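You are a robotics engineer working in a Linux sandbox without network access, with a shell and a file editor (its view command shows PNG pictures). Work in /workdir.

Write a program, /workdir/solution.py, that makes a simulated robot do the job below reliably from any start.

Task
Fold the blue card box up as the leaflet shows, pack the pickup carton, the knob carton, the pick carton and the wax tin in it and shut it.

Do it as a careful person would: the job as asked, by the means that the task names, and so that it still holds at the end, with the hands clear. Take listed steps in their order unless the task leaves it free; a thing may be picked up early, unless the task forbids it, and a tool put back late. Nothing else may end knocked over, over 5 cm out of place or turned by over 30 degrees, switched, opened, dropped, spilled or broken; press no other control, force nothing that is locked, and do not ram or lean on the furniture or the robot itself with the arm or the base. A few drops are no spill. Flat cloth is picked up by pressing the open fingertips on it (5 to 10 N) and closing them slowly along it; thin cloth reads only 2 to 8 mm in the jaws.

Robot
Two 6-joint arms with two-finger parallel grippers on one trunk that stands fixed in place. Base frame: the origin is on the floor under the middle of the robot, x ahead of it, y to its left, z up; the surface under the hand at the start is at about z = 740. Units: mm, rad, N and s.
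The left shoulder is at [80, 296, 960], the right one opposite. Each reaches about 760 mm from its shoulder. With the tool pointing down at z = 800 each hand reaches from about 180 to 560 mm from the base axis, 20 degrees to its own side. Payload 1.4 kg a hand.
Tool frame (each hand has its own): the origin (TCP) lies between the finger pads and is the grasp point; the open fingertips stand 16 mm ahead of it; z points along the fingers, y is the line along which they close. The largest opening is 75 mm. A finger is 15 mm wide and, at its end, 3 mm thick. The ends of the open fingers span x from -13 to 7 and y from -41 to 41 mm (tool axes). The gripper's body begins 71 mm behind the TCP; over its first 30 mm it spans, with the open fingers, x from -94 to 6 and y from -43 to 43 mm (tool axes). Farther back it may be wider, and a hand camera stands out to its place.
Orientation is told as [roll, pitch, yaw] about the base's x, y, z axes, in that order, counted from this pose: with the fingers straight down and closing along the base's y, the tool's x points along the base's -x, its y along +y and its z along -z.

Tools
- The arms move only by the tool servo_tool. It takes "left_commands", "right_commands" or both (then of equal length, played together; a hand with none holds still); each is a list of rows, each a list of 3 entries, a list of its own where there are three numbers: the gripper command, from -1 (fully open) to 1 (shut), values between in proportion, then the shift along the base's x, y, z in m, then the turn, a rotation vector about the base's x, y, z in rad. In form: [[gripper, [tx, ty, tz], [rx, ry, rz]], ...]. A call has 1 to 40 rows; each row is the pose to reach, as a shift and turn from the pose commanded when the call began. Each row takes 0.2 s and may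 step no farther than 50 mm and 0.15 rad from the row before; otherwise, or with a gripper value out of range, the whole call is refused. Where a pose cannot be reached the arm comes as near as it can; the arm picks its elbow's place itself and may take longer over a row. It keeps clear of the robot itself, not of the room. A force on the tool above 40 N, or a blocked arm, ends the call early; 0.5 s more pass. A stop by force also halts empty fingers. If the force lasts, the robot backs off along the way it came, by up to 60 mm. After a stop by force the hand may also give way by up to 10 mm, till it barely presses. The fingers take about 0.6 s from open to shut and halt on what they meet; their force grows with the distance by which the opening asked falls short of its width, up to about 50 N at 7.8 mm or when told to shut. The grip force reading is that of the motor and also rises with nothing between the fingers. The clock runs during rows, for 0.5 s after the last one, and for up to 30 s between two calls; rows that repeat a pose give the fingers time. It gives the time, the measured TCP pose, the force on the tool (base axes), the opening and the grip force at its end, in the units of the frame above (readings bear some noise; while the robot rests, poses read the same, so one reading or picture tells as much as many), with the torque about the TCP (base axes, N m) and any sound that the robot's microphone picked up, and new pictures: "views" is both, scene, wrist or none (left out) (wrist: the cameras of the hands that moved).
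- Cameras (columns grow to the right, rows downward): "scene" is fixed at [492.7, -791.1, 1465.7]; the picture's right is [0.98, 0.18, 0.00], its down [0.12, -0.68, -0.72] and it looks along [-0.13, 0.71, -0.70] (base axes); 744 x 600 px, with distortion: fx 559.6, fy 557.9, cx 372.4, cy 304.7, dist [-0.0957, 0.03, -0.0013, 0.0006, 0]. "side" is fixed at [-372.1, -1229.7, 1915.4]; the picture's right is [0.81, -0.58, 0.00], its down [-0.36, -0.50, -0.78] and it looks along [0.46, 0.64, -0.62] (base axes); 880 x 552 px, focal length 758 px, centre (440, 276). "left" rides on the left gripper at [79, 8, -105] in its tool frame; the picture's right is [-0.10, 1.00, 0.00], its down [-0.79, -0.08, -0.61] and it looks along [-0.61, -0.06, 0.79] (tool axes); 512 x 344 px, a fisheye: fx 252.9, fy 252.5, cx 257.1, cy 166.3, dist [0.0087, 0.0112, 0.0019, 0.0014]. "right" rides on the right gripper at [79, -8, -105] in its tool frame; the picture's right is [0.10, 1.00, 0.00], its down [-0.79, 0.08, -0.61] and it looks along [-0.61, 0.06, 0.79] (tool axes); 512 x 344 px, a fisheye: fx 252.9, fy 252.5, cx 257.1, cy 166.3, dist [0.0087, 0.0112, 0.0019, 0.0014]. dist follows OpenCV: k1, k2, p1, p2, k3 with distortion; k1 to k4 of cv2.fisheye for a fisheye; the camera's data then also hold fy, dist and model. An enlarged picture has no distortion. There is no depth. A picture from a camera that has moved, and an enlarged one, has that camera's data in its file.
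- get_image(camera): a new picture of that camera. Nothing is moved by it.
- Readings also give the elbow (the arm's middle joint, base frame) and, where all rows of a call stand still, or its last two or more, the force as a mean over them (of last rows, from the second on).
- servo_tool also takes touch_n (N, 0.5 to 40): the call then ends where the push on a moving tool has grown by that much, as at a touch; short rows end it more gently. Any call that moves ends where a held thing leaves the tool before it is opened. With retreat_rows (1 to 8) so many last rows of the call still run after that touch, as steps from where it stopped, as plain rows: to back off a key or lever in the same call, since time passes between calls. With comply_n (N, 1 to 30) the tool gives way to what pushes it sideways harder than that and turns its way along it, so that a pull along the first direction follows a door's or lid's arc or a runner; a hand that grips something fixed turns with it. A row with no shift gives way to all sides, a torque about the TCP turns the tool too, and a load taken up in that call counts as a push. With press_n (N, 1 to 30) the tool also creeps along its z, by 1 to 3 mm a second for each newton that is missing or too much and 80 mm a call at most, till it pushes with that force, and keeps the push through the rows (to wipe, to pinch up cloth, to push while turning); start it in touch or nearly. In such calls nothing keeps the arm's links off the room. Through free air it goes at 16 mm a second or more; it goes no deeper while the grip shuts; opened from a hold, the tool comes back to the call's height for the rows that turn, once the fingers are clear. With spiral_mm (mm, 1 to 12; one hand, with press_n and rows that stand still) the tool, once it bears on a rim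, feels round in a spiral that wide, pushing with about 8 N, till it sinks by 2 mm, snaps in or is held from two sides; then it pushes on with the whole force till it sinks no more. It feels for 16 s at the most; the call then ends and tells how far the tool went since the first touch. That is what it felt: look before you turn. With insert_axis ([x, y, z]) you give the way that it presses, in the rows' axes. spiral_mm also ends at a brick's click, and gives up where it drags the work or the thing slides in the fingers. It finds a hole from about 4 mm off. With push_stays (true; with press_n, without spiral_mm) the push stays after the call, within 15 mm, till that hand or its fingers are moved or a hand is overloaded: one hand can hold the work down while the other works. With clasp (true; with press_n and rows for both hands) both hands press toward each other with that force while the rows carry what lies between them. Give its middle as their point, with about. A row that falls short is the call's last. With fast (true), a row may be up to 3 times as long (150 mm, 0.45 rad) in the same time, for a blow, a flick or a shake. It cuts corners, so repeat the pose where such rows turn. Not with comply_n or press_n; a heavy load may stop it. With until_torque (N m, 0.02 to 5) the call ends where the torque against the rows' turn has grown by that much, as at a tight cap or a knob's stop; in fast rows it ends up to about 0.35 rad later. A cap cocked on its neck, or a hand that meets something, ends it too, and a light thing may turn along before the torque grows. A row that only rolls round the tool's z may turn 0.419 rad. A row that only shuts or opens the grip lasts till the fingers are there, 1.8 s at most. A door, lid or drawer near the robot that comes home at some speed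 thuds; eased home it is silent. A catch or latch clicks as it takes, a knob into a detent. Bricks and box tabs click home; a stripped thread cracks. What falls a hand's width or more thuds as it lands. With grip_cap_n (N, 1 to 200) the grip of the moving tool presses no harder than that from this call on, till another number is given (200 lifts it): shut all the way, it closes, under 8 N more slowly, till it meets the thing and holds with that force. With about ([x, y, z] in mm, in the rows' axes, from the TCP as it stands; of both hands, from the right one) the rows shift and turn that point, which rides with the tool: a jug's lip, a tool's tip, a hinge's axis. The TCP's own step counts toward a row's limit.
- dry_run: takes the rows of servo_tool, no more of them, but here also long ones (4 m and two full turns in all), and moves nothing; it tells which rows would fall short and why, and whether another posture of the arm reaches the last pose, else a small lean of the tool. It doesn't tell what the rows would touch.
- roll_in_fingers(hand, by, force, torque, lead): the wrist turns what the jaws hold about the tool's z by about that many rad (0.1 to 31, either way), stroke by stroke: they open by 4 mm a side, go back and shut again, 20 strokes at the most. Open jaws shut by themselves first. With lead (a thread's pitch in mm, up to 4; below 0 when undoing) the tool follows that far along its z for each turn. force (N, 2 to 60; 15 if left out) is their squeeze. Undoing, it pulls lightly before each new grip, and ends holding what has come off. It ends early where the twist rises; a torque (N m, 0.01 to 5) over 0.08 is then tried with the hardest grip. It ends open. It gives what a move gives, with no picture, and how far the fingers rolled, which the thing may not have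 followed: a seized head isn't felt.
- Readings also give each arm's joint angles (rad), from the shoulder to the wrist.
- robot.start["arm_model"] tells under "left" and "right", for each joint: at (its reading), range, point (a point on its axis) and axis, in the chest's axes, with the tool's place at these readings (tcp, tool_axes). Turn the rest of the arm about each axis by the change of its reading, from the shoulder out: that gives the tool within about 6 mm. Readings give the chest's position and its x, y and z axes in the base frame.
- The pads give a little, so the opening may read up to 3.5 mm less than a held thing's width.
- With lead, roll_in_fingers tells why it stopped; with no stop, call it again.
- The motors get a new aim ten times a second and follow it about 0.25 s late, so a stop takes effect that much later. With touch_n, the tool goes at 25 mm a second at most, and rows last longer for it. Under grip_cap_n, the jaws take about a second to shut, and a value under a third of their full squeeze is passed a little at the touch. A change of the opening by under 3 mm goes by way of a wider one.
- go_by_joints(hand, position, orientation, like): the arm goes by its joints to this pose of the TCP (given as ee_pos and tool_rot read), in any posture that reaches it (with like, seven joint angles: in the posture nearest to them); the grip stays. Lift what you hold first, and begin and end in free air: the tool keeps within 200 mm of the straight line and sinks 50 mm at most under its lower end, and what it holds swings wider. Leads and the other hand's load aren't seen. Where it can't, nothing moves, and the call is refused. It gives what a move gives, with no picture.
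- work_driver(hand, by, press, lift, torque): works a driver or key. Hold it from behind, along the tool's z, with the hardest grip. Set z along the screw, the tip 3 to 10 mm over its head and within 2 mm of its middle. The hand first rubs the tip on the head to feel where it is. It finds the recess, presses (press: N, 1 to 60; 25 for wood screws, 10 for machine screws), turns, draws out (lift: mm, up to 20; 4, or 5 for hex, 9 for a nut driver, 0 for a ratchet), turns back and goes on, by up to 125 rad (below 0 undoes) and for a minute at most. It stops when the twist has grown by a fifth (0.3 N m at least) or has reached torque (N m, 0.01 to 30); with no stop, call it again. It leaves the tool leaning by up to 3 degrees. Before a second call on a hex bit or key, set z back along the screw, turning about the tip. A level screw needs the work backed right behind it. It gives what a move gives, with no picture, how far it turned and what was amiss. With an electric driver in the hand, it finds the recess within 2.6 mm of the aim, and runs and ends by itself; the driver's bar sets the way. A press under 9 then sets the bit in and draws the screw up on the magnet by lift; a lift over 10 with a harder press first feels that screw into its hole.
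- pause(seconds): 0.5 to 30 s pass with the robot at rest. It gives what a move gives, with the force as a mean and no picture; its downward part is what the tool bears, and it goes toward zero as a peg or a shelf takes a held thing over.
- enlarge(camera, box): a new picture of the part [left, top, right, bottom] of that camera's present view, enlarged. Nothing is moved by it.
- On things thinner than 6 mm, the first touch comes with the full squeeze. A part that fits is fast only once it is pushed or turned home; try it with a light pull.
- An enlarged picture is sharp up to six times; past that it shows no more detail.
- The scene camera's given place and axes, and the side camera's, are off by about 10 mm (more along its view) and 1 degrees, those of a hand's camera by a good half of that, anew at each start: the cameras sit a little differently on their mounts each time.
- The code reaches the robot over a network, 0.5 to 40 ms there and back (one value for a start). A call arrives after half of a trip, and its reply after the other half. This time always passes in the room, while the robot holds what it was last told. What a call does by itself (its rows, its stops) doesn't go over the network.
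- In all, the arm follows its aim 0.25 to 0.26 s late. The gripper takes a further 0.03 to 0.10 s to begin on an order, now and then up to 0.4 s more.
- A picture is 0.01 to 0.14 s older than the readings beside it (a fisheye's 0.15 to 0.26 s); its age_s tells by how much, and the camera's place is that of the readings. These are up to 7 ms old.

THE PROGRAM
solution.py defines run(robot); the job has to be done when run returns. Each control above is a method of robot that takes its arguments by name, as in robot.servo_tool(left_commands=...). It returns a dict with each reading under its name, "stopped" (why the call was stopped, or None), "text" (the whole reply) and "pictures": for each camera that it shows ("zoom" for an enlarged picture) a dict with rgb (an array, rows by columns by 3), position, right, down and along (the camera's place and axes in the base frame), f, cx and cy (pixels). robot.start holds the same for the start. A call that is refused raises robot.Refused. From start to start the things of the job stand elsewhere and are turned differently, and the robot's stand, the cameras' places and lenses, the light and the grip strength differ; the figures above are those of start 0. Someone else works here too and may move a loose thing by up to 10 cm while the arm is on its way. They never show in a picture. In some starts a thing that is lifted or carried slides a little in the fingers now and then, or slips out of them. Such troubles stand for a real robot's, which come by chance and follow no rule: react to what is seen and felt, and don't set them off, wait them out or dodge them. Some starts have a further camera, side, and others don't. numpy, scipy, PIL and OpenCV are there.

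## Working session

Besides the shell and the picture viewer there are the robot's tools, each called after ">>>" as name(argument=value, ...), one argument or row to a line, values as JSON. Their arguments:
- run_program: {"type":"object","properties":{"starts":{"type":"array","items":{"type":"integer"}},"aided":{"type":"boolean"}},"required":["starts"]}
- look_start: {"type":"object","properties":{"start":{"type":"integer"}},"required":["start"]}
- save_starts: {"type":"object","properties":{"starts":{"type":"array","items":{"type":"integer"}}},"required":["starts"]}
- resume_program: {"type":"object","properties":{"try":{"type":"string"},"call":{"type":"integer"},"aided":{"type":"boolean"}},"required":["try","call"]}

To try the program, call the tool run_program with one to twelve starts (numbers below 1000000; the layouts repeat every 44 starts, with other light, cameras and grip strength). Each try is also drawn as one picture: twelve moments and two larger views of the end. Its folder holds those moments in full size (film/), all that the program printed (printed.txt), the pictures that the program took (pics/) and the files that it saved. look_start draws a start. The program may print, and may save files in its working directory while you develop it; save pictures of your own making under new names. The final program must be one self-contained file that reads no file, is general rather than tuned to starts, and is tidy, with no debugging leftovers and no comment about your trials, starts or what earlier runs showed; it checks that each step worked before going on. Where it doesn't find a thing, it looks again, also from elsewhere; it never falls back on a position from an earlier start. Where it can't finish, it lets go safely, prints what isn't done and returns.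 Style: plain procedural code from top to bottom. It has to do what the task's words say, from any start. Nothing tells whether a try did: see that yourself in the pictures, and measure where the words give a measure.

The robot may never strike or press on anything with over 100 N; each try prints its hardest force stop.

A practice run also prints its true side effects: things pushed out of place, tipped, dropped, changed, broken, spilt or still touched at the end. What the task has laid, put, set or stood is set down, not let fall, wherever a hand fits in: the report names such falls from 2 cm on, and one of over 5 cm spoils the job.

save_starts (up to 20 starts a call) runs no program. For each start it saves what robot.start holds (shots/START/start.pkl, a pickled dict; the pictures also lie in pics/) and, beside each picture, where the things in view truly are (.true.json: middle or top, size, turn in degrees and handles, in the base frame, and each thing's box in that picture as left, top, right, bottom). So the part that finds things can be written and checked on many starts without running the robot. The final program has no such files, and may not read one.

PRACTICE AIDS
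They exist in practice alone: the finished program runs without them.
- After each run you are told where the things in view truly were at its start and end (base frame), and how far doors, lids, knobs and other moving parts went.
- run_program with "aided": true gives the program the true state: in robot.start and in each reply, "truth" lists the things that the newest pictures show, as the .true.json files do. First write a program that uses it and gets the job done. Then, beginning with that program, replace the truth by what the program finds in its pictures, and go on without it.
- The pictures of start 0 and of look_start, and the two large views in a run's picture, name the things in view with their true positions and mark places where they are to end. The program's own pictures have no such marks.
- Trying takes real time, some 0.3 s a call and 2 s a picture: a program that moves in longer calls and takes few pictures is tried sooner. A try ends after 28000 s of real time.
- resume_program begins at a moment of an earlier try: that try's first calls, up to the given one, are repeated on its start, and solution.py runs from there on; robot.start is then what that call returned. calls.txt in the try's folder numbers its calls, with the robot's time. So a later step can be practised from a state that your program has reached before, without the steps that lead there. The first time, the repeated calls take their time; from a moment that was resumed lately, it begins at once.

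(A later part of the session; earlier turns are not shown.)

```bash
cd /workdir/dev; cat src/5_motion.py src/8_look.py
```

```text
# ---------------------------------------------------------------- moving the arms

link = {}  # the robot
now = {}  # its latest readings
# For each arm: its goal (a way point), the aim last sent, the lead that makes up for joint
# friction, the true joints less the read ones, and where it holds the box down, if it does.
arms = {}
box = {}  # the box as it is believed to be
locked = []  # the folds that the tabs hold


def measured(hand):
    R = Rotation.from_euler('xyz', now[hand + '_tool_rot']).as_matrix() @ DOWNWARD
    return Way(np.array(now[hand + '_ee_pos'], float), R, opening(hand))


def opening(hand):
    return float(np.clip(now[hand + '_finger_gap'], 0, 75))


def true_joints(hand):
    return joints_at(hand, measured(hand)) + arms[hand]['offset']


def true_pose(hand):
    return Way(*forward(hand, true_joints(hand)), opening(hand))


def goal(hand):
    return arms[hand]['goal']


def balls_of(hand):
    return balls_at(hand, true_joints(hand), opening(hand))


def between(a, b, s):
    return Way(a.p + (b.p - a.p) * s, from_rotvec(to_rotvec(b.R @ a.R.T) * s) @ a.R, b.gap,
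               a.load + (b.load - a.load) * s)


def apart(a, b):
    return norm(a.p - b.p), norm(to_rotvec(a.R @ b.R.T))


def reset_aim(hand):
    """Makes the arm's present pose its aim; after a stop the aim is not known exactly."""
    pose = measured(hand)
    arms[hand]['aim'] = pose._replace(gap=arms[hand]['aim'].gap)
    try:
        now.update(link['robot'].go_by_joints(hand=hand, position=now[hand + '_ee_pos'],
                                              orientation=now[hand + '_tool_rot'], like=now[hand + '_joint angles']))
    except link['robot'].Refused:
        pass  # back_off does it again in free air


def send(hand, aims, **extra):
    """Plays aims as rows of servo_tool. Gives False where a held thing slipped out meanwhile."""
    arm, kept = arms[hand], True
    while aims:
        rows, last = [], arm['aim']
        for aim in aims:
            far, turned = apart(last, aim)
            count = 1 + int(max(far / 48, turned / 0.14))
            rows += [between(last, aim, (i + 1) / count) for i in range(count)]
            last = aim
        commands = [[float(np.clip(1 - row.gap / 37.5, -1, 1)), ((row.p - arm['aim'].p) / 1000).tolist(),
                     to_rotvec(row.R @ arm['aim'].R.T).tolist()] for row in rows[:40]]
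        try:
            now.update(link['robot'].servo_tool(**{hand + '_commands': commands}, **extra))
        except link['robot'].Refused as refusal:
            raise Setback(str(refusal)) from None
        arm['aim'], aims, stop = rows[:40][-1], rows[40:], now['stopped']
        link['clicks'] += now['text'].count('click')
        short = re.search(r'as far as the arm can: row ([\d, ]+)', now['text'])
        if stop or short and ('would meet' in now['text'] or int(short[1].split(',')[-1]) == len(commands)):
            holding = arms[OTHER[hand]]['aim']
            for each in SIDE:
                reset_aim(each)
            if not stop or 'the robot' in stop or 'other arm' in stop:
                caution['margin'] += 6
            elif 'blocked' in stop:
                caution['give'] = max(13, caution['give'] - 1.5)
            if not stop or 'left the tool' not in stop:
                raise Setback(stop or 'the arm fell short')
            kept, aims = False, rows[int(re.search(r'row (\d+)', stop)[1]) - 1:]
            send(OTHER[hand], [holding])
    return kept


def play(hand, rows):
    """Sends true way points, making up for the joints' offsets, friction and give."""
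    arm, aims = arms[hand], []
    lead, before = arm['lead'], joints_at(hand, arm['goal'])
    for row in rows:
        q, slack = inverse(hand, row.p, row.R)
        lead = np.clip(lead + 1.5 * (q - before), np.minimum(-JOINT_FRICTION, lead), np.maximum(JOINT_FRICTION, lead))
        aim, before = aims_for(hand, q, row.load) + lead, q
        if min(slack, (aim - JOINT_MIN).min(), (JOINT_MAX - aim).min()) < -0.09:
            raise Setback('out of reach')
        aims.append(Way(*forward(hand, np.clip(aim, JOINT_MIN + 0.006, JOINT_MAX - 0.006)), row.gap))
    arm.update(goal=rows[-1], lead=lead)
    return send(hand, aims)


def move(hand, *ways, step=30):
    """Goes through way points, at most `step` mm a row."""
    rows, last = [], goal(hand)
    for way in ways:
        far, turned = apart(last, way)
        change = way.gap - last.gap
        count = max(1, int(np.ceil(max(far / step, turned / min(0.12, step / 60), abs(change) / max(1.5 * step, 6.5),
                                       norm((way.load - last.load)[:3]) / 3) - 1e-6)))
        stages = max(1, min(count, int(abs(change) / 3.2)))  # the fingers take no smaller steps
        for s in np.arange(1, count + 1) / count:
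            rows.append(between(last, way, s)._replace(gap=last.gap + change * np.ceil(s * stages - 1e-9) / stages))
        last = way
    return play(hand, rows)


def grip(hand, gap, rows=3):
    return play(hand, [goal(hand)._replace(gap=gap)] * rows)


def settle(hand, within=1.2, times=2):
    """Makes up for what the joints' friction has left of the way."""
    arm = arms[hand]
    for _ in range(times):
        if norm(true_pose(hand).p - goal(hand).p) < within:
            return
        short = joints_at(hand, goal(hand)) - true_joints(hand)
        arm['lead'] = np.clip(arm['lead'] + short * (1 + 0.5 * (short * arm['lead'] < 0)),
                              -3 * JOINT_FRICTION, 3 * JOINT_FRICTION)
        play(hand, [goal(hand)])


def wait(seconds):
    now.update(link['robot'].pause(seconds=seconds))


def set_offset(hand, offset):
    """Takes a new estimate of the joints' offsets without moving the arm."""
    arm = arms[hand]
    p, R = forward(hand, joints_at(hand, arm['goal']) + offset - arm['offset'])
    arm.update(goal=arm['goal']._replace(p=p, R=R), offset=offset)


def raised(hand, p, R, height):
    """Joint angles for these poses, lifted until the hand's lowest point is at this height."""
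    corners = np.array([(0, 40, 16), (0, -40, 16), (90, 0, -115), (-94, 43, -71), (-94, -43, -71)])
    lowest = p[..., 2] + (R[..., 2, :] @ corners.T).min(-1)
    q = inverse(hand, p + np.maximum(0, height - lowest)[..., None] * UP, R)[0]
    return np.clip(q, JOINT_MIN + 0.05, JOINT_MAX - 0.05)


def route(hand, target):
    """The joint angles of a free way to the target, and whether the other arm is clear of it."""
    ends = np.array([joints_at(hand, goal(hand)), joints_at(hand, target)])
    other, best = balls_of(OTHER[hand]), None
    for height, first, last in product((815, 860, 920, 990), (0, 130), (0, 130)):
        stops = [ends[0]]
        for way, aside in ((goal(hand), 0), (goal(hand), first), (target, last), (target, 0)):
            low = min(height, 860) if max(first, last) and not aside else height
            stops.append(raised(hand, way.p + [0, SIDE[hand] * aside, 0], way.R, low))
        stops.append(ends[1])
        legs = [np.linspace(a, b, 2 + int(np.abs(b - a).max() / 0.06))[1:] for a, b in zip(stops, stops[1:])
                if np.abs(b - a).max() > 1e-3]
        legs = [raised(hand, *forward(hand, leg), min(height, 860, TABLE + 75)) if 0 < i < len(legs) - 1 else leg
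                for i, leg in enumerate(legs)]
        q = np.vstack([ends[:1], *legs])
        balls = balls_at(hand, q, np.full(len(q), max(target.gap, goal(hand).gap)))
        clear = np.array([off_arm(balls, other), off_room(balls), off_stand(hand, q), off_panels(balls, [box])])
        lack = np.maximum(np.minimum(12, clear[:, [0, -1]].min(1) - 3) - clear.min(1), 0)
        cost = 10 * lack.sum() + np.abs(np.diff(q, axis=0)).max(1).sum()
        if best is None or cost < best[0]:
            best = (cost, q, lack[0] < 4 and clear[0, -1] > 0)
        if not lack.any() and not max(first, last):
            break
    return best[1:]


def travel(hand, target, has_way=True):
    """Goes over everything to the target; if it has the right of way, the other arm makes room."""
    let_go(hand)
    q, free = route(hand, target)
    if has_way and not free and arms[OTHER[hand]]['hold'] is None and not is_parked(OTHER[hand]):
        travel(OTHER[hand], parking(OTHER[hand]), False)
        q, free = route(hand, target)
    set_offset(hand, rad(belief['mean'][OFFSETS[hand]]))
    gap = min(goal(hand).gap, target.gap)
    ways, last = [], q[0]
    for qi in q[1:-1]:
        if np.abs(qi - last).max() > 0.065:
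            ways.append(Way(*forward(hand, qi), gap if len(ways) < 2 else target.gap))
            last = qi
    return move(hand, *ways, target, step=45)


def parking(hand):
    return Way(np.array([270, 410.0 * SIDE[hand], 990]), DOWNWARD, goal(hand).gap)


def is_parked(hand):
    return norm(goal(hand).p - parking(hand).p) < 40


def park(hand):
    if not is_parked(hand):
        travel(hand, parking(hand))


def stand_aside(plan):
    """Parks the idle arm if it is in the way of a plan."""
    if off_arm(plan.balls, balls_of(OTHER[plan.hand])).min() < 25:
        park(OTHER[plan.hand])


def carrying(hand):
    return hand == 'left' and link['laden'] and goal(hand).gap == 0 and opening(hand) > 25


def hold_down(hand, u, v, R, force, height=2 * HALF_CARD):
    """Presses the box on the table with the shut fingertips."""
    def at(above, down=0.0):
        return fingertip(over_floor(box, u, v, height + above), R, 0, -down * UP)
    if off_arm(claimed(hand, [at(45), at(-2, force)]), balls_of(OTHER[hand])).min() < 9:
        park(OTHER[hand])
    approach(hand, lambda: at(45))
    move(hand, at(7))
    settle(hand, 2)
    lean = deg(np.arccos(-R[2, 2]))
    move(hand, at(-4), at(-2, bearable(max(lean, 2 * lean - 30), force)), step=4)
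    arms[hand]['hold'] = (u, v)
    expect_slide(2.5)


def brace(hand, force):
    """Changes the force of a hand that holds the box down."""
    way = goal(hand)
    move(hand, fingertip(way.p + way.R @ TIP, way.R, 0, force))


def let_go(hand):
    if arms[hand]['hold'] is not None:
        arms[hand]['hold'] = None
        way = goal(hand)
        move(hand, shifted(way, 2 * UP), shifted(way, 10 * UP), step=8)
        expect_slide(2.5)


def back_off():
    """After a setback: takes all force off, lets go of the box and lifts both hands clear."""
    order = sorted(SIDE, key=lambda each: arms[each]['hold'] is not None)
    for hand in order:
        pose, asked = true_pose(hand), goal(hand).gap
        arms[hand].update(goal=pose._replace(gap=asked), lead=np.zeros(6), hold=None)
        opened = min(75, pose.gap + 16) if pose.gap > 42 else 75
        grip(hand, opened if pose.gap > 3 and not carrying(hand) else asked, 4)
    for hand in order + order[:1]:
        pose = true_pose(hand)
        if pose.p[2] < 842:
            arms[hand]['goal'] = pose._replace(gap=goal(hand).gap)
            try:
                move(hand, Way(*forward(hand, raised(hand, pose.p + 15 * UP, pose.R, 830)), goal(hand).gap), step=15)
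            except Setback:
                arms[hand]['goal'] = true_pose(hand)._replace(gap=goal(hand).gap)  # the other hand has to go first
    for hand in order:
        reset_aim(hand)
    expect_slide(8)


# ---------------------------------------------------------------- looking

def viewpoint(target, height, yaw=0, pitch=0, roll=0, gap=75):
    """The pose whose camera, this high over the target, has it in the free half of its picture."""
    R = spin(2, rad(yaw)) @ spin(1, rad(pitch)) @ spin(0, rad(roll)) @ DOWNWARD
    ray = R @ [-sin(20), 0, cos(20)]
    return Way(target + ray * height / ray[2] - R @ [79, 0, -105], R, gap)


def look(hand):
    """Takes a picture and learns from it. Gives it, and whether it bore the belief out."""
    shot = take_shot(hand)
    fits = study(shot)
    if fits:
        set_offset(hand, rad(belief['mean'][OFFSETS[hand]] + belief['mean'][POSTURE[hand]]))
    return shot, fits


def view_gain(hand, view, wanted):
    """How much of the wanted numbers' doubt a picture from this pose should take away."""
    q = joints_at(hand, view) - arms[hand]['offset']
    shot = masked(Shot(hand, q, view.gap, balls_of(OTHER[hand])))
    edges = edges_in_view(shot, belief['mean'])
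    if edges.weight.sum() < 25:
        return 0
    slopes, cov = edge_slopes(shot, belief['mean'], edges), belief['cov'].copy()
    cov[POSTURE[hand]] = cov[:, POSTURE[hand]] = 0
    cov[POSTURE[hand], POSTURE[hand]] = 0.3 ** 2
    after = np.linalg.inv(np.linalg.inv(cov) + slopes.T * edges.weight @ slopes / 3 ** 2)
    return np.log(cov.diagonal()[wanted] / after.diagonal()[wanted]).sum()


def best_view(hands, targets, wanted):
    """Of some free poses drawn by lot, the one that tells most about the wanted numbers."""
    lots, rated = link['lots'], []
    for _ in range(600):
        hand, target = hands[lots.integers(len(hands))], targets[lots.integers(len(targets))]
        view = viewpoint(target, *lots.uniform([200, -100, -30, -35], [330, 100, 20, 35]), goal(hand).gap)
        balls, least = sweep(hand, [view])
        if (least > 15 and (balls[0, :, 2] - RADII).min() > 825 and off_panels(balls, [box])[0] > 20
                and off_arm(balls, balls_of(OTHER[hand]))[0] > 15 and (view.p + view.R @ lenses[hand]['at'])[0] > 200):
            far = np.abs(joints_at(hand, view) - joints_at(hand, goal(hand))).max()
            rated.append((view_gain(hand, view, wanted) / (1 + 0.12 * far), hand, view))
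            if len(rated) == 30:
                break
    if not rated:
        raise Failure('no free view of the box')
    return max(rated, key=lambda option: option[0])[1:]


def inspect(*names):
    """Looks at the box from elsewhere until its place and these folds are known."""
    misses = 0
    for _ in range(8):
        unknown = [name for name in names if doubt(name) > 3.5]
        if not unknown and doubt('x') < 7:
            return
        hand, view = best_view([hand for hand in SIDE if arms[hand]['hold'] is None and not carrying(hand)],
                               [outline(box, name).mean(0) for name in ['floor'] + unknown],
                               [STATE_KEYS.index(key) for key in unknown or ('x', 'y', 'turn')])
        travel(hand, view)
        if not look(hand)[1]:
            misses += 1
            expect_slide(20)
            if misses == 2:
                expect(12, {name: box[name] for name in FOLDS if abs(box[name]) > 8 and name not in locked + ['top']})
    raise Failure('the box cannot be made out')


def approach(hand, first):
    """Goes to a move's first way point, as first() gives it, and looks at the box from there."""
    planned = first()
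    travel(hand, planned)
    if not look(hand)[1]:
        raise Setback('the box is not as expected')
    far, turned = apart(planned, first())
    if far > 30 or turned > 0.25:
        raise Setback('the box has been moved')


def view_of(hand, x, y, height, yaw):
    """A reachable pose that shows this place of the table."""
    views = [viewpoint(np.array([x, y, TABLE]), height, yaw * share, pitch)
             for share in (1, 0.5, 0) for pitch in (0, -12, 10, -24, -36)]
    return max(views, key=lambda view: min(sweep(hand, [view])[1], 12))


def sight(name):
    """Finds a spare afresh: where it was last seen, or else anywhere on the table."""
    last = [(*items[name][:2], yaw) for yaw in (0, -45)] if name in items else []
    for x, y, yaw in last + [(x, y, yaw) for yaw in (25, -35) for y in (150, -50, 320) for x in (300, 560)]:
        travel('left', view_of('left', x, y, 290, yaw))
        rating, place = find_item(look('left')[0], name)
        if rating > 0.7:
            items[name] = place
            return
    raise Failure(f'the {name} cannot be found')


def survey():
    """Finds the box, calibrates both arms on it, and maps the table."""
    shots = []
    for hand, places in (('right', ((330, -500), (540, -350), (340, -190))), ('left', ((290, 200), (590, 170), (440, 0)))):
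        park(OTHER[hand])
        for x, y in places:
            travel(hand, view_of(hand, x, y, 340, 0))
            shots.append(take_shot(hand))
        calibrate_mount(shots[-len(places):])
    shots = sorted(map(masked, shots), key=lambda shot: -np.count_nonzero((shot.blue > 0.5) & shot.seen))
    for shot in shots:
        study(shot)
    inspect()
    for hand in ('left', 'right'):
        park(OTHER[hand])
        for _ in range(3):
            travel(*best_view([hand], [over_floor(box, 0, v, 0) for v in (100, -50, -220)], OFFSETS[hand]))
            shots.append(look(hand)[0])
    for hand in SIDE:
        redraw(POSTURE[hand], 0, 0.3)
    map_table(shots)
    for name in ITEMS:
        rating, place = max((find_item(shot, name) for shot in shots), key=lambda found: found[0])
        if rating > 0.75:
            items[name] = place
        else:
            sight(name)
    sort_clutter()
```

```bash
cd /workdir/dev; cat src/6_sight.py
```

```text
# ---------------------------------------------------------------- seeing the box
# One Gaussian belief holds the box's state and, for each arm, its joints' lasting offsets,
# their further offsets in the present posture, and its camera's offset on its mount.

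STATE_KEYS = ['x', 'y', 'turn'] + FOLDS
OFFSETS, POSTURE, MOUNT = ({hand: len(STATE_KEYS) + 18 * i + 6 * k + np.arange(6) for i, hand in enumerate(SIDE)}
                           for k in range(3))
belief = {}
lenses = {}
# A picture: the arm's joints and opening, the other arm's balls, whether the hand carries a spare, the
# pixels that no arm covers, the colours, their blueness (1 on the card, 0 or less elsewhere) and its contrast.
Shot = namedtuple('Shot', 'hand q gap others laden seen rgb blue contrast', defaults=[None] * 5)
Camera = namedtuple('Camera', 'position axes lens')
Edges = namedtuple('Edges', 'points pixels normals panel weight')


def start_belief(start):
    spread = np.r_[200, 200, 40, np.full(len(FOLDS), 0.3), np.tile(np.r_[[1.2] * 3, [2.2] * 3, [0.3] * 6, [7] * 3, [0.6] * 3], 2)]
    belief.update(mean=np.r_[400, -130, np.zeros(len(spread) - 2)], cov=np.diag(spread ** 2))
    box.update(state_of(belief['mean']))
    for hand in SIDE:
        picture, tool = start['pictures'][hand], measured(hand)
        axes = np.array([picture[k] for k in ('right', 'down', 'along')]).T
        focal, centre = np.array([picture['f'], picture['fy']]), np.array([picture['cx'], picture['cy']])
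        flat = (np.moveaxis(np.indices(picture['rgb'].shape[:2])[::-1], 0, -1) - centre) / focal
        bent = angle = norm(flat, axis=-1, keepdims=True) + 1e-9
        for _ in range(4):
            angle = bent / np.polyval([*picture['dist'][::-1], 1], angle * angle)
        lenses[hand] = dict(at=(picture['position'] - tool.p) @ tool.R, dist=picture['dist'], focal=focal,
                            centre=centre, axes=Rotation.from_matrix(tool.R.T @ axes).as_matrix(),
                            rays=np.concatenate([flat / bent * np.sin(angle), np.cos(angle)], -1),
                            circle=(bent[..., 0] < 1.09).astype(np.uint8))


def state_of(mean):
    return dict(zip(STATE_KEYS, map(float, mean)))


def redraw(index, value, spread):
    belief['mean'][index] = value
    belief['cov'][index] = belief['cov'][:, index] = 0
    belief['cov'][index, index] = np.square(spread)


def expect(spread, values):
    """Sets what a move should have made of some of the box's state."""
    for key, value in values.items():
        redraw(STATE_KEYS.index(key), value, spread / 2 if key == 'turn' else spread)
    box.update(values)


def expect_slide(spread):
    """A touch may have shifted the box, and its raised panels a little."""
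    loose = [3 + i for i, name in enumerate(FOLDS) if box[name] > 4 and doubt(name) < 2 and name not in locked]
    belief['cov'][[0, 1, 2], [0, 1, 2]] += np.square([spread, spread, spread / 2.5])
    belief['cov'][loose, loose] += 1.5 ** 2


def doubt(key):
    index = STATE_KEYS.index(key)
    return np.sqrt(belief['cov'][index, index])


def seen_from(shot, mean=None):
    """The tool's true pose at a shot."""
    mean = belief['mean'] if mean is None else mean
    return forward(shot.hand, shot.q + rad(mean[OFFSETS[shot.hand]] + mean[POSTURE[shot.hand]]))


def camera(shot, mean=None):
    mean = belief['mean'] if mean is None else mean
    (p, R), lens, mount = seen_from(shot, mean), lenses[shot.hand], mean[MOUNT[shot.hand]]
    return Camera(p + R @ (lens['at'] + mount[:3]), R @ from_rotvec(rad(mount[3:])) @ lens['axes'], lens)


def project(cam, points):
    local = (points - cam.position) @ cam.axes
    radius = np.hypot(local[..., 0], local[..., 1]) + 1e-9
    angle = np.minimum(np.arctan2(radius, local[..., 2]), 1.6)
    bent = angle * np.polyval([*cam.lens['dist'][::-1], 1], angle * angle)
    return local[..., :2] * (bent / radius)[..., None] * cam.lens['focal'] + cam.lens['centre']


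def on_plane(cam, height):
    """For each pixel, the x and y at which its ray is this high over the table."""
    rays = cam.lens['rays'] @ cam.axes.T
    return cam.position[:2] + rays[..., :2] * (TABLE + height - cam.position[2]) / np.minimum(rays[..., 2:], -0.01)


def sample(image, pixels, order=1):
    return ndimage.map_coordinates(image, [pixels[..., 1], pixels[..., 0]], order=order)


def fill_hull(mask, pixels, value):
    hull = cv2.convexHull(np.round(np.clip(pixels, -2000, 2000) * 8).astype(np.int32))
    cv2.fillConvexPoly(mask, hull, value, shift=3)


def masked(shot):
    """The shot with the pixels marked that the robot does not cover."""
    cam = camera(shot)
    mask = cam.lens['circle'].copy()
    if cam.position[2] > PLATE[1, 2]:
        mask[on_plane(cam, PLATE[1, 2] - TABLE)[..., 0] < PLATE[1, 0] + 8] = 0
    p, R = seen_from(shot)
    parts = [[(x, f * (shot.gap / 2 + y), TIP[2] - d) for d in (0, 40, 78) for x in (8, -13 - 0.84 * d)
              for y in (0, 3.5 + 0.26 * d)] for f in (-1, 1)]
    parts.append(list(product((-94, -40, 8), (-62, 0, 62), (-95, -58))))
    if shot.laden:
        parts.append(list(product((-48, 40), (-25, 25), (-12, 22))))
    for part in parts:
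        fill_hull(mask, project(cam, p + np.array(part) @ R.T), 0)
    ring = np.array([(cos(a), sin(a), 0) for a in range(0, 360, 45)]) @ cam.axes.T
    for group in ([3, 4, 5], [5, 6, 7], [6, 7, 8, 9], [6, 10, 11], [11, 12], [12, 13, 14], list(range(15, len(BALLS)))):
        if ((shot.others[group] - cam.position) @ cam.axes[:, 2]).min() > 5:
            hull = shot.others[group, None] + (RADII[group, None, None] + 5) * ring
            fill_hull(mask, project(cam, hull).reshape(-1, 2), 0)
    return shot._replace(seen=cv2.erode(mask, np.ones((9, 9), np.uint8), borderValue=0))


def coloured_shot(shot):
    rgb = shot.rgb
    blue = (rgb[..., 2] - rgb[..., 0]) / (rgb.sum(-1) + 40)
    card = blue[blue > 0.1]
    return masked(shot._replace(blue=blue / (np.median(card) if len(card) > 500 else 0.25),
                                contrast=rgb[..., 2] - 0.8 * rgb[..., 0]))


def make_shot(hand, picture):
    return coloured_shot(Shot(hand, joints_at(hand, measured(hand)), opening(hand), balls_of(OTHER[hand]), carrying(hand),
                              None, cv2.GaussianBlur(picture['rgb'].astype(np.float32), (0, 0), 0.7)))


def take_shot(hand):
    send(hand, [arms[hand]['aim']], views='wrist')
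    pictures = now['pictures'] if hand in now['pictures'] else link['robot'].get_image(camera=hand)['pictures']
    return make_shot(hand, pictures[hand])


def rim_samples(name, spacing=6.0):
    """Points round a panel: u, v, the outward direction, and whether the card is cut there."""
    corners, rows = PANELS[name].outline, []
    hinges = [other for other in FOLDS if name in (other, PANELS[other].parent)]
    for a, b in zip(corners, np.roll(corners, -1, 0)):
        length = norm(b - a)
        along = (b - a) / length
        cut = all(np.abs((np.array([a, b]) - PANELS[other].hinge) @ PANELS[other].outward).max() > 0.1 for other in hinges)
        rows += [(*(a + along * s), along[1], -along[0], cut) for s in np.arange(4, length - 3, spacing)]
    return np.array([row for row in rows if row[1] < 191 or abs(abs(row[0]) - 50) > 18])  # not at the tabs


RIMS = {name: rim_samples(name) for name in PANELS}


def first_hit(frames, origin, rays):
    """How far along each ray, in ray lengths, it first meets the card."""
    nearest = np.full(len(rays), np.inf)
    for name, (R, t) in frames.items():
        normals = BOUNDS[name][0] @ R.T
        rates = normals @ rays.T + 1e-12
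        s = (BOUNDS[name][1] - normals @ (origin - t))[:, None] / rates
        enters, leaves = np.where(rates < 0, s, 0).max(0), np.where(rates > 0, s, np.inf).min(0)
        nearest = np.where(enters < leaves, np.minimum(nearest, enters), nearest)
    return nearest


def edges_in_view(shot, mean, names=PANELS):
    """The places at which the picture should show blue card ending against something else."""
    cam, state = camera(shot, mean), state_of(mean)
    frames = {name: frame(state, name) for name in PANELS}
    parts = []
    for index, (name, (R, t)) in enumerate(frames.items()):
        if name in names:
            rim, face = RIMS[name], R[:, 2] * np.sign((cam.position - t) @ R[:, 2])
            parts.append(np.c_[rim[:, :2] @ R[:, :2].T + t + HALF_CARD * face, rim[:, 2:4] @ R[:, :2].T,
                               np.tile(face, (len(rim), 1)), rim[:, 4], np.full(len(rim), index)])
    parts = np.vstack(parts)
    parts = parts[sample(shot.seen, project(cam, parts[:, :3]), 0) > 0]
    points, outward, face, cut = parts[:, :3], parts[:, 3:6], parts[:, 6:9], parts[:, 9] > 0
    rays, along = points - cam.position, np.cross(face, outward)
    pixel = norm(rays, axis=1) / cam.lens['focal'][0]
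    aside = np.cross(along, rays)
    aside *= (np.sign((aside * outward).sum(1)) / (norm(aside, axis=1) + 1e-9))[:, None]
    brown = -2 * HALF_CARD * (face * aside).sum(1) * cut > 2.2 * pixel  # then both borders of the cut may show
    bare = np.isinf(first_hit(frames, cam.position, rays + 3 * pixel[:, None] * aside))
    index = np.r_[np.flatnonzero(bare | brown), np.flatnonzero(brown)]
    points = np.vstack([points[bare | brown], (points - 2 * HALF_CARD * face)[brown]])
    aside = np.vstack([aside[bare | brown], -aside[brown]])
    card = first_hit(frames, cam.position, points - cam.position - 2.5 * pixel[index, None] * aside)
    keep = (np.isfinite(card) & ((card - 1) * norm(rays[index], axis=1) > -2 - 3 * pixel[index])
            & (norm(np.cross(along, rays), axis=1) > 70 * pixel)[index])
    points, aside, index = points[keep], aside[keep], index[keep]
    pixels = project(cam, points)
    normals = (project(cam, points + along[index]) - pixels)[:, ::-1] * [1, -1]
    normals *= (np.sign((normals * (project(cam, points + aside) - pixels)).sum(1)) / norm(normals, axis=1))[:, None]
    return Edges(points, pixels, normals, parts[index, 10].astype(int), np.where(cut[index], 1.0, 0.4))


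def find_edges(shot, edges, reach):
    """How far along its normal each edge lies in the picture; NaN where there is none."""
    s = np.arange(-reach.max() - 3, reach.max() + 3.1, 0.5)
    lines = edges.pixels[:, None] + edges.normals[:, None] * s[:, None]
    blue, contrast, seen = sample(shot.blue, lines), sample(shot.contrast, lines), sample(shot.seen, lines, 0)
    drop = contrast[:, 3:-7] - contrast[:, 7:-3]
    inside, outside = blue[:, 1:-11], blue[:, 10:-2]
    left, peak, right, s = drop[:, :-2], drop[:, 1:-1], drop[:, 2:], s[6:-6]
    good = ((peak >= left) & (peak > right) & (peak > 5) & (inside > 0.4) & (inside - outside > 0.3)
            & (seen[:, 10:-2] > 0) & (np.abs(s) <= reach[:, None]))
    rating = good * np.minimum(inside - outside, 1) * np.exp(-0.7 * (s / reach[:, None]) ** 2)
    i, k = np.arange(len(rating)), rating.argmax(1)
    bend = np.minimum(left[i, k] - 2 * peak[i, k] + right[i, k], -1e-6)
    return np.where(good[i, k], s[k] + np.clip(0.25 * (left[i, k] - right[i, k]) / bend, -0.5, 0.5), np.nan)


def edge_slopes(shot, mean, edges):
    """How each edge moves along its normal, in pixels, with each number of the belief."""
    hand, cam, state, points = shot.hand, camera(shot, mean), state_of(mean), edges.points
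    gradient = np.stack([((project(cam, points + 0.5 * e) - edges.pixels) * edges.normals).sum(1) / 0.5
                         for e in np.eye(3)], 1)

    def about(axis, pivot):
        return rad((np.cross(points - pivot, gradient) * axis).sum(1))
    slopes = np.zeros((len(points), len(mean)))
    slopes[:, :2] = gradient[:, :2]
    slopes[:, 2] = about(UP, frame(state)[1])
    for i, name in enumerate(FOLDS):
        pivot, axes = hinge(state, name)
        moved = [list(PANELS).index(other) for other in carried_by([name])]
        slopes[:, 3 + i] = about(axes[:, 0], pivot) * np.isin(edges.panel, moved)
    q = shot.q + rad(mean[OFFSETS[hand]] + mean[POSTURE[hand]])
    slopes[:, OFFSETS[hand]] = slopes[:, POSTURE[hand]] = -np.stack([about(*j) for j in zip(*joint_axes(hand, q))], 1)
    R = forward(hand, q)[1]
    slopes[:, MOUNT[hand]] = -np.c_[gradient @ R, np.stack([about(axis, cam.position) for axis in R.T], 1)]
    return slopes


def fit(shot, mean, prior, spread, names=PANELS, widest=24.0):
    """Fits a belief (prior, spread) to the named panels' edges. Gives its mean and covariance."""
    mean, cov, stiffness = mean.copy(), spread, np.linalg.inv(spread)
    for widest in np.maximum(widest * 0.62 ** np.arange(8), 2.5):
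        edges = edges_in_view(shot, mean, names)
        if len(edges.points) < 8:
            break
        slopes = edge_slopes(shot, mean, edges)
        reach = np.clip(3 * np.sqrt(((slopes @ spread) * slopes).sum(1)), 2.5, widest)
        off = find_edges(shot, edges, reach)
        found = np.isfinite(off)
        slopes, off, scale, change = slopes[found], off[found], np.maximum(reach[found] / 3, 0.8), np.zeros(len(mean))
        for _ in range(4):
            weight = edges.weight[found] / (1 + ((off - slopes @ change) / scale) ** 2) / np.maximum(scale, 1.5) ** 2
            cov = np.linalg.inv(stiffness + slopes.T * weight @ slopes)
            change = cov @ (slopes.T @ (weight * off) + stiffness @ (prior - mean))
        mean += change
    return mean, (cov + cov.T) / 2


def agreement(shot, mean, names=PANELS, within=1.8):
    """For each edge that should be in view: its panel, its weight, and whether it is there."""
    edges = edges_in_view(shot, mean, names)
    if not len(edges.points):
        return edges.panel, edges.weight, np.zeros(0, bool)
    return edges.panel, edges.weight, np.isfinite(find_edges(shot, edges, np.full(len(edges.points), within)))


def drawn(shot, mean, names):
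    """The pixels that these panels should cover."""
    cam, state, mask = camera(shot, mean), state_of(mean), np.zeros_like(shot.seen)
    for name in names:
        corners = outline(state, name)
        rim = np.linspace(corners, np.roll(corners, -1, 0), 8, axis=1).reshape(-1, 3)
        cv2.fillPoly(mask, [np.round(8 * project(cam, rim)).astype(np.int32)], 1, shift=3)
    return mask


def fit_fold(shot, mean, prior, cov, name, names):
    """Seeks a doubtful fold among all its angles and fits the named panels with it."""
    index, moved = STATE_KEYS.index(name), [other for other in carried_by([name]) if other in names]
    evidence = (np.clip(4 * shot.blue, 0, 2) - 1) * shot.seen / 150
    beside = evidence * (1 - drawn(shot, mean, set(PANELS) - set(carried_by([name]))))

    def turned(angle):
        return np.r_[mean[:index], angle, mean[index + 1:]]

    def rating(trial, among, within):
        _, weight, there = agreement(shot, trial, among, within)
        surprise = np.log1p(((trial[index] - prior[index]) / doubt(name)) ** 2)
        return (weight * (there - 0.4)).sum() + np.clip(beside[drawn(shot, trial, moved) > 0].sum(), -15, 15) - 2 * surprise
    angles = np.arange(-51 if 'ear' in name else 0, 136 if name == 'inner' else 121, 3.0)
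    ratings = np.convolve([rating(turned(angle), moved, 3.5) for angle in angles], [0.25, 0.5, 0.25], 'same')
    peaks = np.flatnonzero(ratings == ndimage.maximum_filter1d(ratings, 5))
    narrow = cov.copy()
    narrow[index, index] = 5 ** 2
    trials = [fit(shot, turned(angle), np.r_[prior[:index], angle, prior[index + 1:]], narrow, names, 12)[0]
              for angle in (prior[index], *angles[peaks[np.argsort(-ratings[peaks])[:2]]])]
    return max(trials, key=lambda trial: rating(trial, names, 1.8))


def search_box(shot, mean, span, turns):
    """The box's place, within a span of the believed one, that best covers the picture's blue."""
    cam, state = camera(shot, mean), state_of(mean)
    frames = {name: frame(state, name) for name in PANELS}
    R, t = frames['floor']
    card, around = [], []
    for name, (Q, s) in frames.items():
        rim = RIMS[name][::6]
        card.append((rim[:, :2] - 6 * rim[:, 2:4]) @ Q[:, :2].T + s)
        around.append((rim[:, :2] + 12 * rim[:, 2:4]) @ Q[:, :2].T + s)
    card, around = np.vstack(card), np.vstack(around)
    around = around[np.isinf(first_hit(frames, cam.position, around - cam.position))]
    local = (np.vstack([card, around]) - t) @ R
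    signs = np.r_[np.ones(len(card)), -np.ones(len(around)) * len(card) / len(around)]
    evidence = cv2.GaussianBlur((2 * np.clip(2 * shot.blue, 0, 1) - 1) * shot.seen, (0, 0), 2.5)
    signs_on_blue, best = np.maximum(evidence, 0) + 0.35 * np.minimum(evidence, 0), mean[:3]
    for span, turns, count in ((span, turns, 21), (span / 7, turns / 7, 7)):
        shifts = np.array([(*best[:2] + d, t[2]) for d in product(np.linspace(-span, span, count), repeat=2)])
        turns = best[2] + np.linspace(-turns, turns, count)
        ratings = np.array([sample(signs_on_blue, project(cam, shifts[:, None] + local @ spin(2, rad(turn)).T), 0) @ signs
                            for turn in turns])
        i, k = np.unravel_index(ratings.argmax(), ratings.shape)
        best = np.r_[shifts[k, :2], turns[i]]
    return best


def quality(shot, mean):
    _, weight, there = agreement(shot, mean)
    return (weight * there).sum() / (weight.sum() + 8)


def find_again(shot, prior, names):
    """Seeks a box that isn't where it should be. Gives the fit, its prior and added doubt."""
    start, cov = prior.copy(), belief['cov']
    start[:3] = search_box(shot, prior, *((220, 60) if doubt('x') > 50 else (120, 35)))
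    mean = fit(shot, start, prior, cov, names)[0]
    if doubt('x') < 50 and quality(shot, mean) > 0.7 and (mean - prior) @ np.linalg.solve(cov, mean - prior) < 40:
        return mean, prior, cov  # it was the arm that was off
    cov = cov + np.diag(np.r_[30, 30, 10, np.zeros(len(prior) - 3)] ** 2)
    return fit(shot, start, start, cov, names)[0], start, cov


def study(shot):
    """Brings the belief up to date with a picture. Tells whether the picture bore it out."""
    redraw(POSTURE[shot.hand], 0, 0.3 + 0.06 * norm(goal(shot.hand).load[:3]))
    prior, cov = belief['mean'].copy(), belief['cov'].copy()
    loose = [name for name in FOLDS if doubt(name) > 6]
    firm = [name for name in PANELS if name not in carried_by(loose)]
    mean = prior if doubt('x') > 50 else fit(shot, prior, prior, cov, firm)[0]
    _, weight, there = agreement(shot, mean, firm)
    if doubt('x') > 50 or (weight * there).sum() < 0.7 * weight.sum():
        other = find_again(shot, prior, firm)
        if quality(shot, other[0]) > quality(shot, mean) + 0.08:
            mean, prior, cov = other
    for count, name in enumerate(loose):
        mean = fit_fold(shot, mean, prior, cov, name, [other for other in PANELS if other not in carried_by(loose[count + 1:])])
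        prior[STATE_KEYS.index(name)] = mean[STATE_KEYS.index(name)]
    mean, cov = fit(shot, mean, prior, cov, widest=4.0)
    panel, weight, there = agreement(shot, mean)
    if weight.sum() < 12 or (weight * there).sum() < 0.6 * weight.sum():
        _, weight, near = agreement(shot, belief['mean'], within=5)
        return weight.sum() < 15 or weight.sum() < 60 and (weight * near).sum() > 0.7 * weight.sum()  # too little in view to tell
    before = {name: (box[name], doubt(name)) for name in loose}
    belief.update(mean=mean, cov=cov)
    box.update(state_of(mean))
    for name, (angle, spread) in before.items():  # a fold that was hardly seen stays as doubtful as it was
        own = there[np.isin(panel, [list(PANELS).index(other) for other in carried_by([name]) if other == name or other not in loose])]
        if own.sum() < max(6, 0.5 * len(own)) or doubt(name) > 5:
            expect(spread, {name: angle})
    return True


def fingertips_in(shot, expected):
    """The pixels of the open fingers' dark tips, or None where the background is dark too."""
    bright = shot.rgb.max(-1)
    dark = np.clip((0.75 - bright / np.percentile(bright, 75)) / 0.4, 0, 1)
    labels = ndimage.label(dark > 0.5)[0]
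    gripper = labels == np.bincount(labels[-40:, 150:360].ravel(), minlength=2)[1:].argmax() + 1
    found = []
    for column, row in np.round(expected).astype(int):
        window = np.s_[row - 45:row + 55, column - 45:column + 45]
        part = dark[window] * ndimage.binary_dilation(gripper[window], iterations=2)
        widths = part.sum(1)
        top = np.argmax(widths > 2.5)
        if not 0 < top < 90 or widths[top + 8] > 18:
            return None
        middle = (part[top:top + 2] * np.arange(90)).sum() / widths[top:top + 2].sum()
        found += [column - 45 + middle, row - 45 + np.interp(2.5, widths[top - 1:top + 1], [top - 1, top])]
    return found


def calibrate_mount(shots):
    """Takes the camera's place on its hand from where it shows the open fingertips."""
    index, mean = MOUNT[shots[0].hand], belief['mean']
    p, R = seen_from(shots[0])
    tips = p + np.array([(6.5, -39, 16), (6.5, 39, 16)]) @ R.T

    def pixels(change):
        trial = mean.copy()
        trial[index] += change
        return project(camera(shots[0], trial), tips).ravel()
    found = [pair for pair in (fingertips_in(shot, pixels(0).reshape(2, 2)) for shot in shots) if pair]
    if not found:
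        return
    cov = belief['cov'][np.ix_(index, index)]
    for _ in range(4):
        slopes = np.array([(pixels(0.01 * e) - pixels(0)) / 0.01 for e in np.eye(6)]).T
        gain = cov @ slopes.T @ np.linalg.inv(slopes @ cov @ slopes.T + 0.6 ** 2 * np.eye(4))
        mean[index] = gain @ (np.median(found, 0) - pixels(0) + slopes @ mean[index])
    belief['cov'][np.ix_(index, index)] = cov - gain @ slopes @ cov
```

```bash
cd /workdir/dev; sed -n 1,370p src/9_steps.py
```

```text
# ---------------------------------------------------------------- handling the spares

FRONT_STATION = dict(x=375, y=-120, turn=2)  # where both arms reach the front best
LID_STATION = dict(x=368, y=-60, turn=8)  # and the lid
FAIR = 3.0  # a plan with this score will do


def persist(action, *arguments, tries=5):
    """Carries an action out, backing off and beginning it anew after a setback."""
    for attempt in range(tries):
        try:
            if attempt:
                back_off()
            return action(*arguments)
        except Setback as setback:
            reason = setback
    raise Failure(reason)


def open_for(name):
    return min(75, ITEMS[name].width + 26)


def plan_shift(name, targets, pitches):
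    """How the left hand takes a spare and sets it down at one of the targets (x, y, turn)."""
    clutter, best = distance_to(things(name)), (NO_PLAN, None)
    yaws = range(0, 360, 30 if ITEMS[name].length == ITEMS[name].width else 180)

    def rate(place, grasp, gap):
        return plan(box, lambda _: [astride_item(place, height, grasp, gap) for height in (4, 85)], [(0, grasp)],
                    clutter=clutter)
    for pitch in pitches:
        take = max((rate(items[name], dict(hand='left', yaw=yaw, pitch=pitch), open_for(name)) for yaw in yaws),
                   key=lambda option: option.score - 0.01 * abs(wrapped(items[name][2] + option.grasp['yaw'])))
        if take.score > max(best[0].score, 0):
            for target in targets:
                put = rate(target, {**take.grasp, 'yaw': 0}, ITEMS[name].width + 8)
                if min(take.score, put.score, 10) > best[0].score + 1:
                    best = (take._replace(score=min(take.score, put.score), balls=np.vstack([take.balls, put.balls])), target)
        if best[0].score > 9:
            break
    return best


def refind_item(name):
    """Looks at a spare from right above it. Gives its place, turned as it was believed to be."""
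    believed, item = items[name], ITEMS[name]
    rating, place = find_item(look('left')[0], name)
    if rating < 0.6:
        sight(name)
        raise Setback(f'the {name} was not in sight')
    place[2] = believed[2] + wrapped(place[2] - believed[2], 180) * (item.length != item.width)
    items[name] = place
    if norm(place[:2] - believed[:2]) > 30 or abs(place[2] - believed[2]) > 20:
        raise Setback(f'the {name} has been moved')
    return place


def pick_up(name, grasp):
    gap, width = open_for(name), ITEMS[name].width
    travel('left', astride_item(items[name], 70, grasp, gap))
    place = refind_item(name)
    move('left', astride_item(place, 36, grasp, gap))
    settle('left')
    move('left', astride_item(place, 4, grasp, gap), step=10)
    grip('left', 0, 5)
    if abs(opening('left') - width + 1) > 5:
        grip('left', 75)
        move('left', astride_item(place, 70, grasp, 75))
        raise Setback(f'the fingers did not close on the {name}')
    link['laden'] = True
    move('left', astride_item(place, 85, grasp, 0), step=15)


def put_down(name, grasp, target, base):
    """Sets the carried spare down at target(), on something this high. Tells whether it got there."""
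    def at(height, gap=0):
        return astride_item(target(), base + height, {**grasp, 'yaw': 0}, gap)
    for way in (lambda: travel('left', at(82)), lambda: look('left'), lambda: move('left', at(40), step=20)):
        if carrying('left'):
            way()
    if not carrying('left'):
        return False
    settle('left')
    move('left', at(1.5), step=8)
    gap = ITEMS[name].width + 8
    grip('left', gap)
    move('left', at(30, gap), step=15)
    move('left', at(82, gap), at(82, 75))
    return True


def shift_item(name, plan, target, base=0.0):
    """Takes a spare to target() and checks where it has come to lie."""
    stand_aside(plan)
    pick_up(name, plan.grasp)
    arrived = persist(put_down, name, plan.grasp, target, base, tries=3)
    link['laden'] = False
    if arrived:
        items[name] = target()
        rating, place = find_item(look('left')[0], name, base)
        if rating > 0.5:
            items[name] = place
            return
    sight(name)


def drag(hand, way):
    move(hand, way[1])
    settle(hand, 2)
    move(hand, *way[2:5], step=4)
    move(hand, way[5], step=8)
    move(hand, *way[6:8], step=6)
    move(hand, way[8])


def free_spots(name, states):
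    """Spots within the left hand's easy reach, clear of all things and of the box in these states."""
    space = distance_to(things(name) | footprint([box, *states])) - np.hypot(*ITEMS[name][:2]) / 2
    reach = norm(MAP - [60, 300], axis=-1)
    rating = np.minimum(space, 32) - 0.03 * norm(MAP - items[name][:2], axis=-1) - 0.15 * np.maximum(170 - MAP[..., 1], 0)
    rating[(space < 3) | (reach > 485) | (MAP[..., 0] < max(room['near'] + 45, 285))] = -np.inf
    spots = []
    while len(spots) < 12 and np.isfinite(rating.max()):
        spots.append(MAP[np.unravel_index(rating.argmax(), rating.shape)])
        rating[norm(MAP - spots[-1], axis=-1) < 30] = -np.inf
    return spots


def drag_nearer(name, spots):
    """Slides a spare that the fingers cannot close on toward one of the spots."""
    start, item, space = np.r_[items[name][:2], 0], ITEMS[name], distance_to(things(name))
    ends = [start + np.r_[spot - start[:2], 0] * min(1, 140 / norm(spot - start[:2])) for spot in spots]
    end = max(ends, key=lambda end: min(on_map(space, np.linspace(start, end, 8)[2:]).min(), 55) - 0.2 * norm(end - [60, 300, 0]))
    grasps = options(hand=('left',), yaw=(-15, -35, 5), pitch=(-12, -24, -34, -42, -48, -53))
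    best = plan(box, lambda grasp: drag_way(start, end, item.height, grasp, 14), grasps)
    if best.score < -4:
        raise Failure(f'the {name} is out of reach')
    stand_aside(best)
    travel('left', drag_way(start, end, item.height, best.grasp, 75)[0])
    start = np.r_[refind_item(name)[:2], 0]
    drag('left', drag_way(start, end, item.height, best.grasp, 14))
    items[name] = end
    sight(name)


def put_aside(name, states=()):
    """Moves a spare to a free spot within easy reach."""
    spots = free_spots(name, states)
    if not spots:
        raise Failure(f'there is no room for the {name}')
    for spot in spots[:5]:
        targets = [np.r_[spot, turn] for turn in (-75, -45, -105, -15, 15, 45, 75)]
        best, target = plan_shift(name, targets, (0, -12, 12, -24, 24, -34, 32, -42))
        if best.score > FAIR:
            return shift_item(name, best, lambda: target)
    drag_nearer(name, spots)


def in_box(name):
    local = (np.c_[item_outline(name, items[name]), np.full(len(item_outline(name, items[name])), TABLE)]
             - frame(box)[1]) @ frame(box)[0]
    return (np.abs(local[:, :2]) < [104, 84]).all()


def pack(name):
    """Brings a spare within reach, if need be, and sets it down in its place in the box."""
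    u, v, turn = ITEMS[name].slot

    def slot(flip):
        return np.r_[over_floor(box, u, v, 0)[:2], box['turn'] + turn + flip]
    for attempt in range(6):
        inspect()
        if in_box(name) and norm(items[name][:2] - slot(0)[:2]) < 16:
            del items[name]
            return
        best, target = plan_shift(name, [slot(0), slot(180)], (0, -12, -21, 12))
        if best.score > (0 if attempt else FAIR):
            flip = target[2] - slot(0)[2]
            shift_item(name, best, lambda: slot(flip), 2 * HALF_CARD)
        elif in_box(name):
            break
        else:
            put_aside(name)
    if not in_box(name):
        raise Failure(f'the {name} does not get into the box')
    del items[name]


# ---------------------------------------------------------------- placing the box

def displacement(a, b):
    return norm(outline(a, 'lid')[:2] - outline(b, 'lid')[:2], axis=1).mean() / 2 + \
        norm(outline(a, 'floor') - outline(b, 'floor'), axis=1).mean() / 2


def in_the_way(space):
    return [name for name, place in items.items() if on_map(space, item_outline(name, place)).min() < 20]


def choose_place(planner, station):
    """The cost and the state of the handiest place for the box at which the planner succeeds."""
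    best = (planner(box).score, 0, dict(box))
    if best[0] > 2 * FAIR:
        return best[1:]
    home = {**box, **station}
    turns = np.arange(-30, 41, 10) + station['turn'] if standing_walls(box) else [box['turn']]
    places = [{**box, 'x': x, 'y': y, 'turn': turn} for x in station['x'] + np.arange(-30, 166, 15)
              for y in station['y'] + np.arange(-100, 76, 25) for turn in turns if x > room['near'] + 60]
    clutter, rated = room['clutter'] & (distance_to(footprint([box])) > 14), []
    for place in places:
        cost = displacement(place, box) / 200 + displacement(place, home) / 100
        if displacement(place, box) > 10:
            space = distance_to(footprint(states_between(box, place, 3)))
            touched = np.count_nonzero(space[clutter] < 10)
            rated.append((cost + 0.6 * len(in_the_way(space)) + 2 * (touched > 0) + touched / 4, place))
    for count, (cost, place) in enumerate(sorted(rated, key=lambda option: option[0])[:900]):
        score = planner(place).score
        if score > best[0] and score > -4:
            best = max(best, (min(score, plan_move(box, place).score + 4), cost, place), key=lambda option: option[0])
        if best[0] > 9 or best[0] > FAIR + 2 and cost > best[1] + 0.7 or best[0] > 1 and count > 120:
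            break
    return (best[1] if best[0] > 0 else 99), best[2]


def move_box(place):
    best = plan_move(box, place)
    hand, grasp = best.hand, best.grasp
    stand_aside(best)
    if 'wall' in grasp:
        def at(state, height, gap):
            return pinch_wall(state, grasp['wall'], grasp, height, gap)
        approach(hand, lambda: at(box, 85, 36))
        move(hand, at(box, 25, 36), step=15)
        settle(hand, 1.5)
        grip(hand, 0, 6)
        states = states_between(box, {**box, **{key: place[key] for key in LID_STATION}}, 5)
        expect(15, {key: place[key] for key in LID_STATION})
        move(hand, *(at(state, 24, 0)._replace(load=np.r_[-UP, 0, 0, 0]) for state in states), step=14)
        settle(hand, 1.5)
        grip(hand, 36)
        move(hand, at(box, 95, 36))
    else:
        approach(hand, lambda: drag_way(drag_point(box), drag_point(place), 3, grasp, 60)[0])
        way = drag_way(drag_point(box), drag_point(place), 3, grasp, 60)
        expect(25, {key: place[key] for key in LID_STATION})
        drag(hand, way)
    look(hand)
    inspect()


def make_room(planner, station):
    """Gives the planner's plan, first moving the box and the spares near it if need be."""
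    for _ in range(4):
        inspect()
        place = choose_place(planner, station)[1]
        states = states_between(box, place, 4)
        stays = displacement(place, box) < 1
        for _ in range(8):
            blocking = in_the_way(distance_to(footprint(states)))
            if blocking:
                persist(put_aside, blocking[0], states)
        if not stays:
            move_box(place)
        best = planner(box)
        if best.score > (-4 if stays else 0):
            return best
    raise Failure('the arms cannot get at the box')


# ---------------------------------------------------------------- folding

# The last closing steps of a lift: by how much the hand leans in, and which finger bears it.
PINCH = [(0, 0), (0, 0), (0, 0), (0, -0.3), (0.4, -0.6), (0.9, -0.8), (1.4, -1), (2, -1)]


def lift(name, hand, grasp):
    """Raises a flat panel a little: one finger on its hinge, the other against its edge, they roll inward."""
    width = PANELS[name].width
    steps = PINCH[max(0, int((width - 5 + 3.4 * len(PINCH) - 75) / 3.4 + 1)):]
    gap, out, lean, level = width - 5 + 3.4 * len(steps), width + 10, -2.6, 0.0

    def outer_at(up, down=0.0, bearing=0):
        return across_hinge(box, name, grasp, out, up + level, lean, gap, 1, (0, -down), bearing)

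    def inner_at(out, up, lean, gap, force=(0, 0)):
        return across_hinge(box, name, grasp, out, up + level, lean, gap, -1, force)

    def true_lean():
        along = true_pose(hand).R[:, 2] @ hinge(box, name)[1]
        return deg(np.arctan2(along[1], -along[2]))
    approach(hand, lambda: outer_at(45))
    move(hand, outer_at(6))
    settle(hand)
    move(hand, outer_at(-5), outer_at(-1.5, 11), step=4)
    level += true_pose(hand).p[2] - goal(hand).p[2] - 1
    move(hand, outer_at(-1.5, 16), step=4)
    level += true_pose(hand).p[2] - goal(hand).p[2]
    both_down = true_lean() + deg(3 / gap)
    expect_slide(3)
    expect(8, {name: box[name] + 5})
    for count, (rise, bearing) in enumerate(steps + steps[-1:]):
        if count == len(steps) and now[hand + '_finger_force'] > 6.5:
            break
        gap, out = gap - (3.4 if count < len(steps) else 3.1), max(out - 2.2, width)
        if rise:
            lean += np.clip(both_down - deg(3 / gap) + rise - true_lean(), -0.5, 1.2)
        move(hand, outer_at(-1.5, 16, bearing))
    pivot, top = width - opening(hand) - 3, LIFT_ROLL + 3 * (name in ('inner', 'flap'))
    way = []
    for angle in np.linspace(lean, top, 12):
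        down = bearable(angle, 20)
        way.append(inner_at(pivot + 3 * cos(angle), 1.5 + 3 * sin(angle), angle, gap,
                            (-np.clip(10.3 - down * sin(angle), 0, 3), -down)))
    move(hand, *way, step=4)
    wait(2)
    expect(8, {name: 17 if now[hand + '_finger_force'] > 4 else 5})
    gap = min(75, width + 16)
    move(hand, inner_at(pivot, 1.5, top, gap, (0, -6)), inner_at(pivot - 2, 9, top, gap), step=8)
    move(hand, inner_at(pivot - 5, 55, top, gap))
    look(hand)


def plan_crease(state, name, over):
    """The plan for a lift, rated also by how well the panel can then be folded there."""
    best = plan_lift(state, name)
    if over and best.score > 0:
        return best._replace(score=min(best.score, plan_fold({**state, name: 17}, name, over).score + 2))
    return best


def crease(name, over, station, least=9):
    """Lifts a flat panel until a finger can get under its edge."""
    def once(tilt, least):
        inspect(name)
        if box[name] >= least:
            return
        best = make_room(lambda state: plan_crease(state, name, over), station)
        stand_aside(best)
        lift(name, best.hand, {**best.grasp, 'pitch': best.grasp['pitch'] * tilt})
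        inspect(name)
    for tilt in (1, -1, 0, 2, 1, -1, 0):
        persist(once, tilt, least, tries=4)
    if box[name] < 7:
        raise Failure(f'the {name} does not come off the table')


def overbend(hand, name, grasp, over):
    """Pushes an upright panel on to `over` degrees, harder wherever it stalls."""
    origin, axes = hinge(box, name)

    def reached():
        pose = true_pose(hand)
        _, out, up = (pose.p + pose.R @ (TIP + [0, grasp['flip'] * pose.gap / 2, 0]) - origin) @ axes
        up -= 8 * abs(sin(grasp['pitch']))
        return wrapped(deg(np.arctan2(up, out) + HALF_CARD / np.hypot(out, up)) - 90) + 90
    angle, added = np.clip(reached(), 80, over), 0.0
    for _ in range(16):
        aim = min(angle + 14, over + 2)
        move(hand, on_face(box, name, grasp, aim, 0.8, added, (aim - angle) / 2), step=8)
        before, angle = angle, max(reached(), 80)
        if angle > over - 3 or added > 14:
            return
        if angle - before < 0.4 * (aim - before):
            added += 1.7 if 'side' in name and angle > 125 else 0.8


def bend(name, over, station):
    """One hand holds the box down while the other bends a panel to `over` degrees."""
    best = make_room(lambda state: plan_fold(state, name, over), station)
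```

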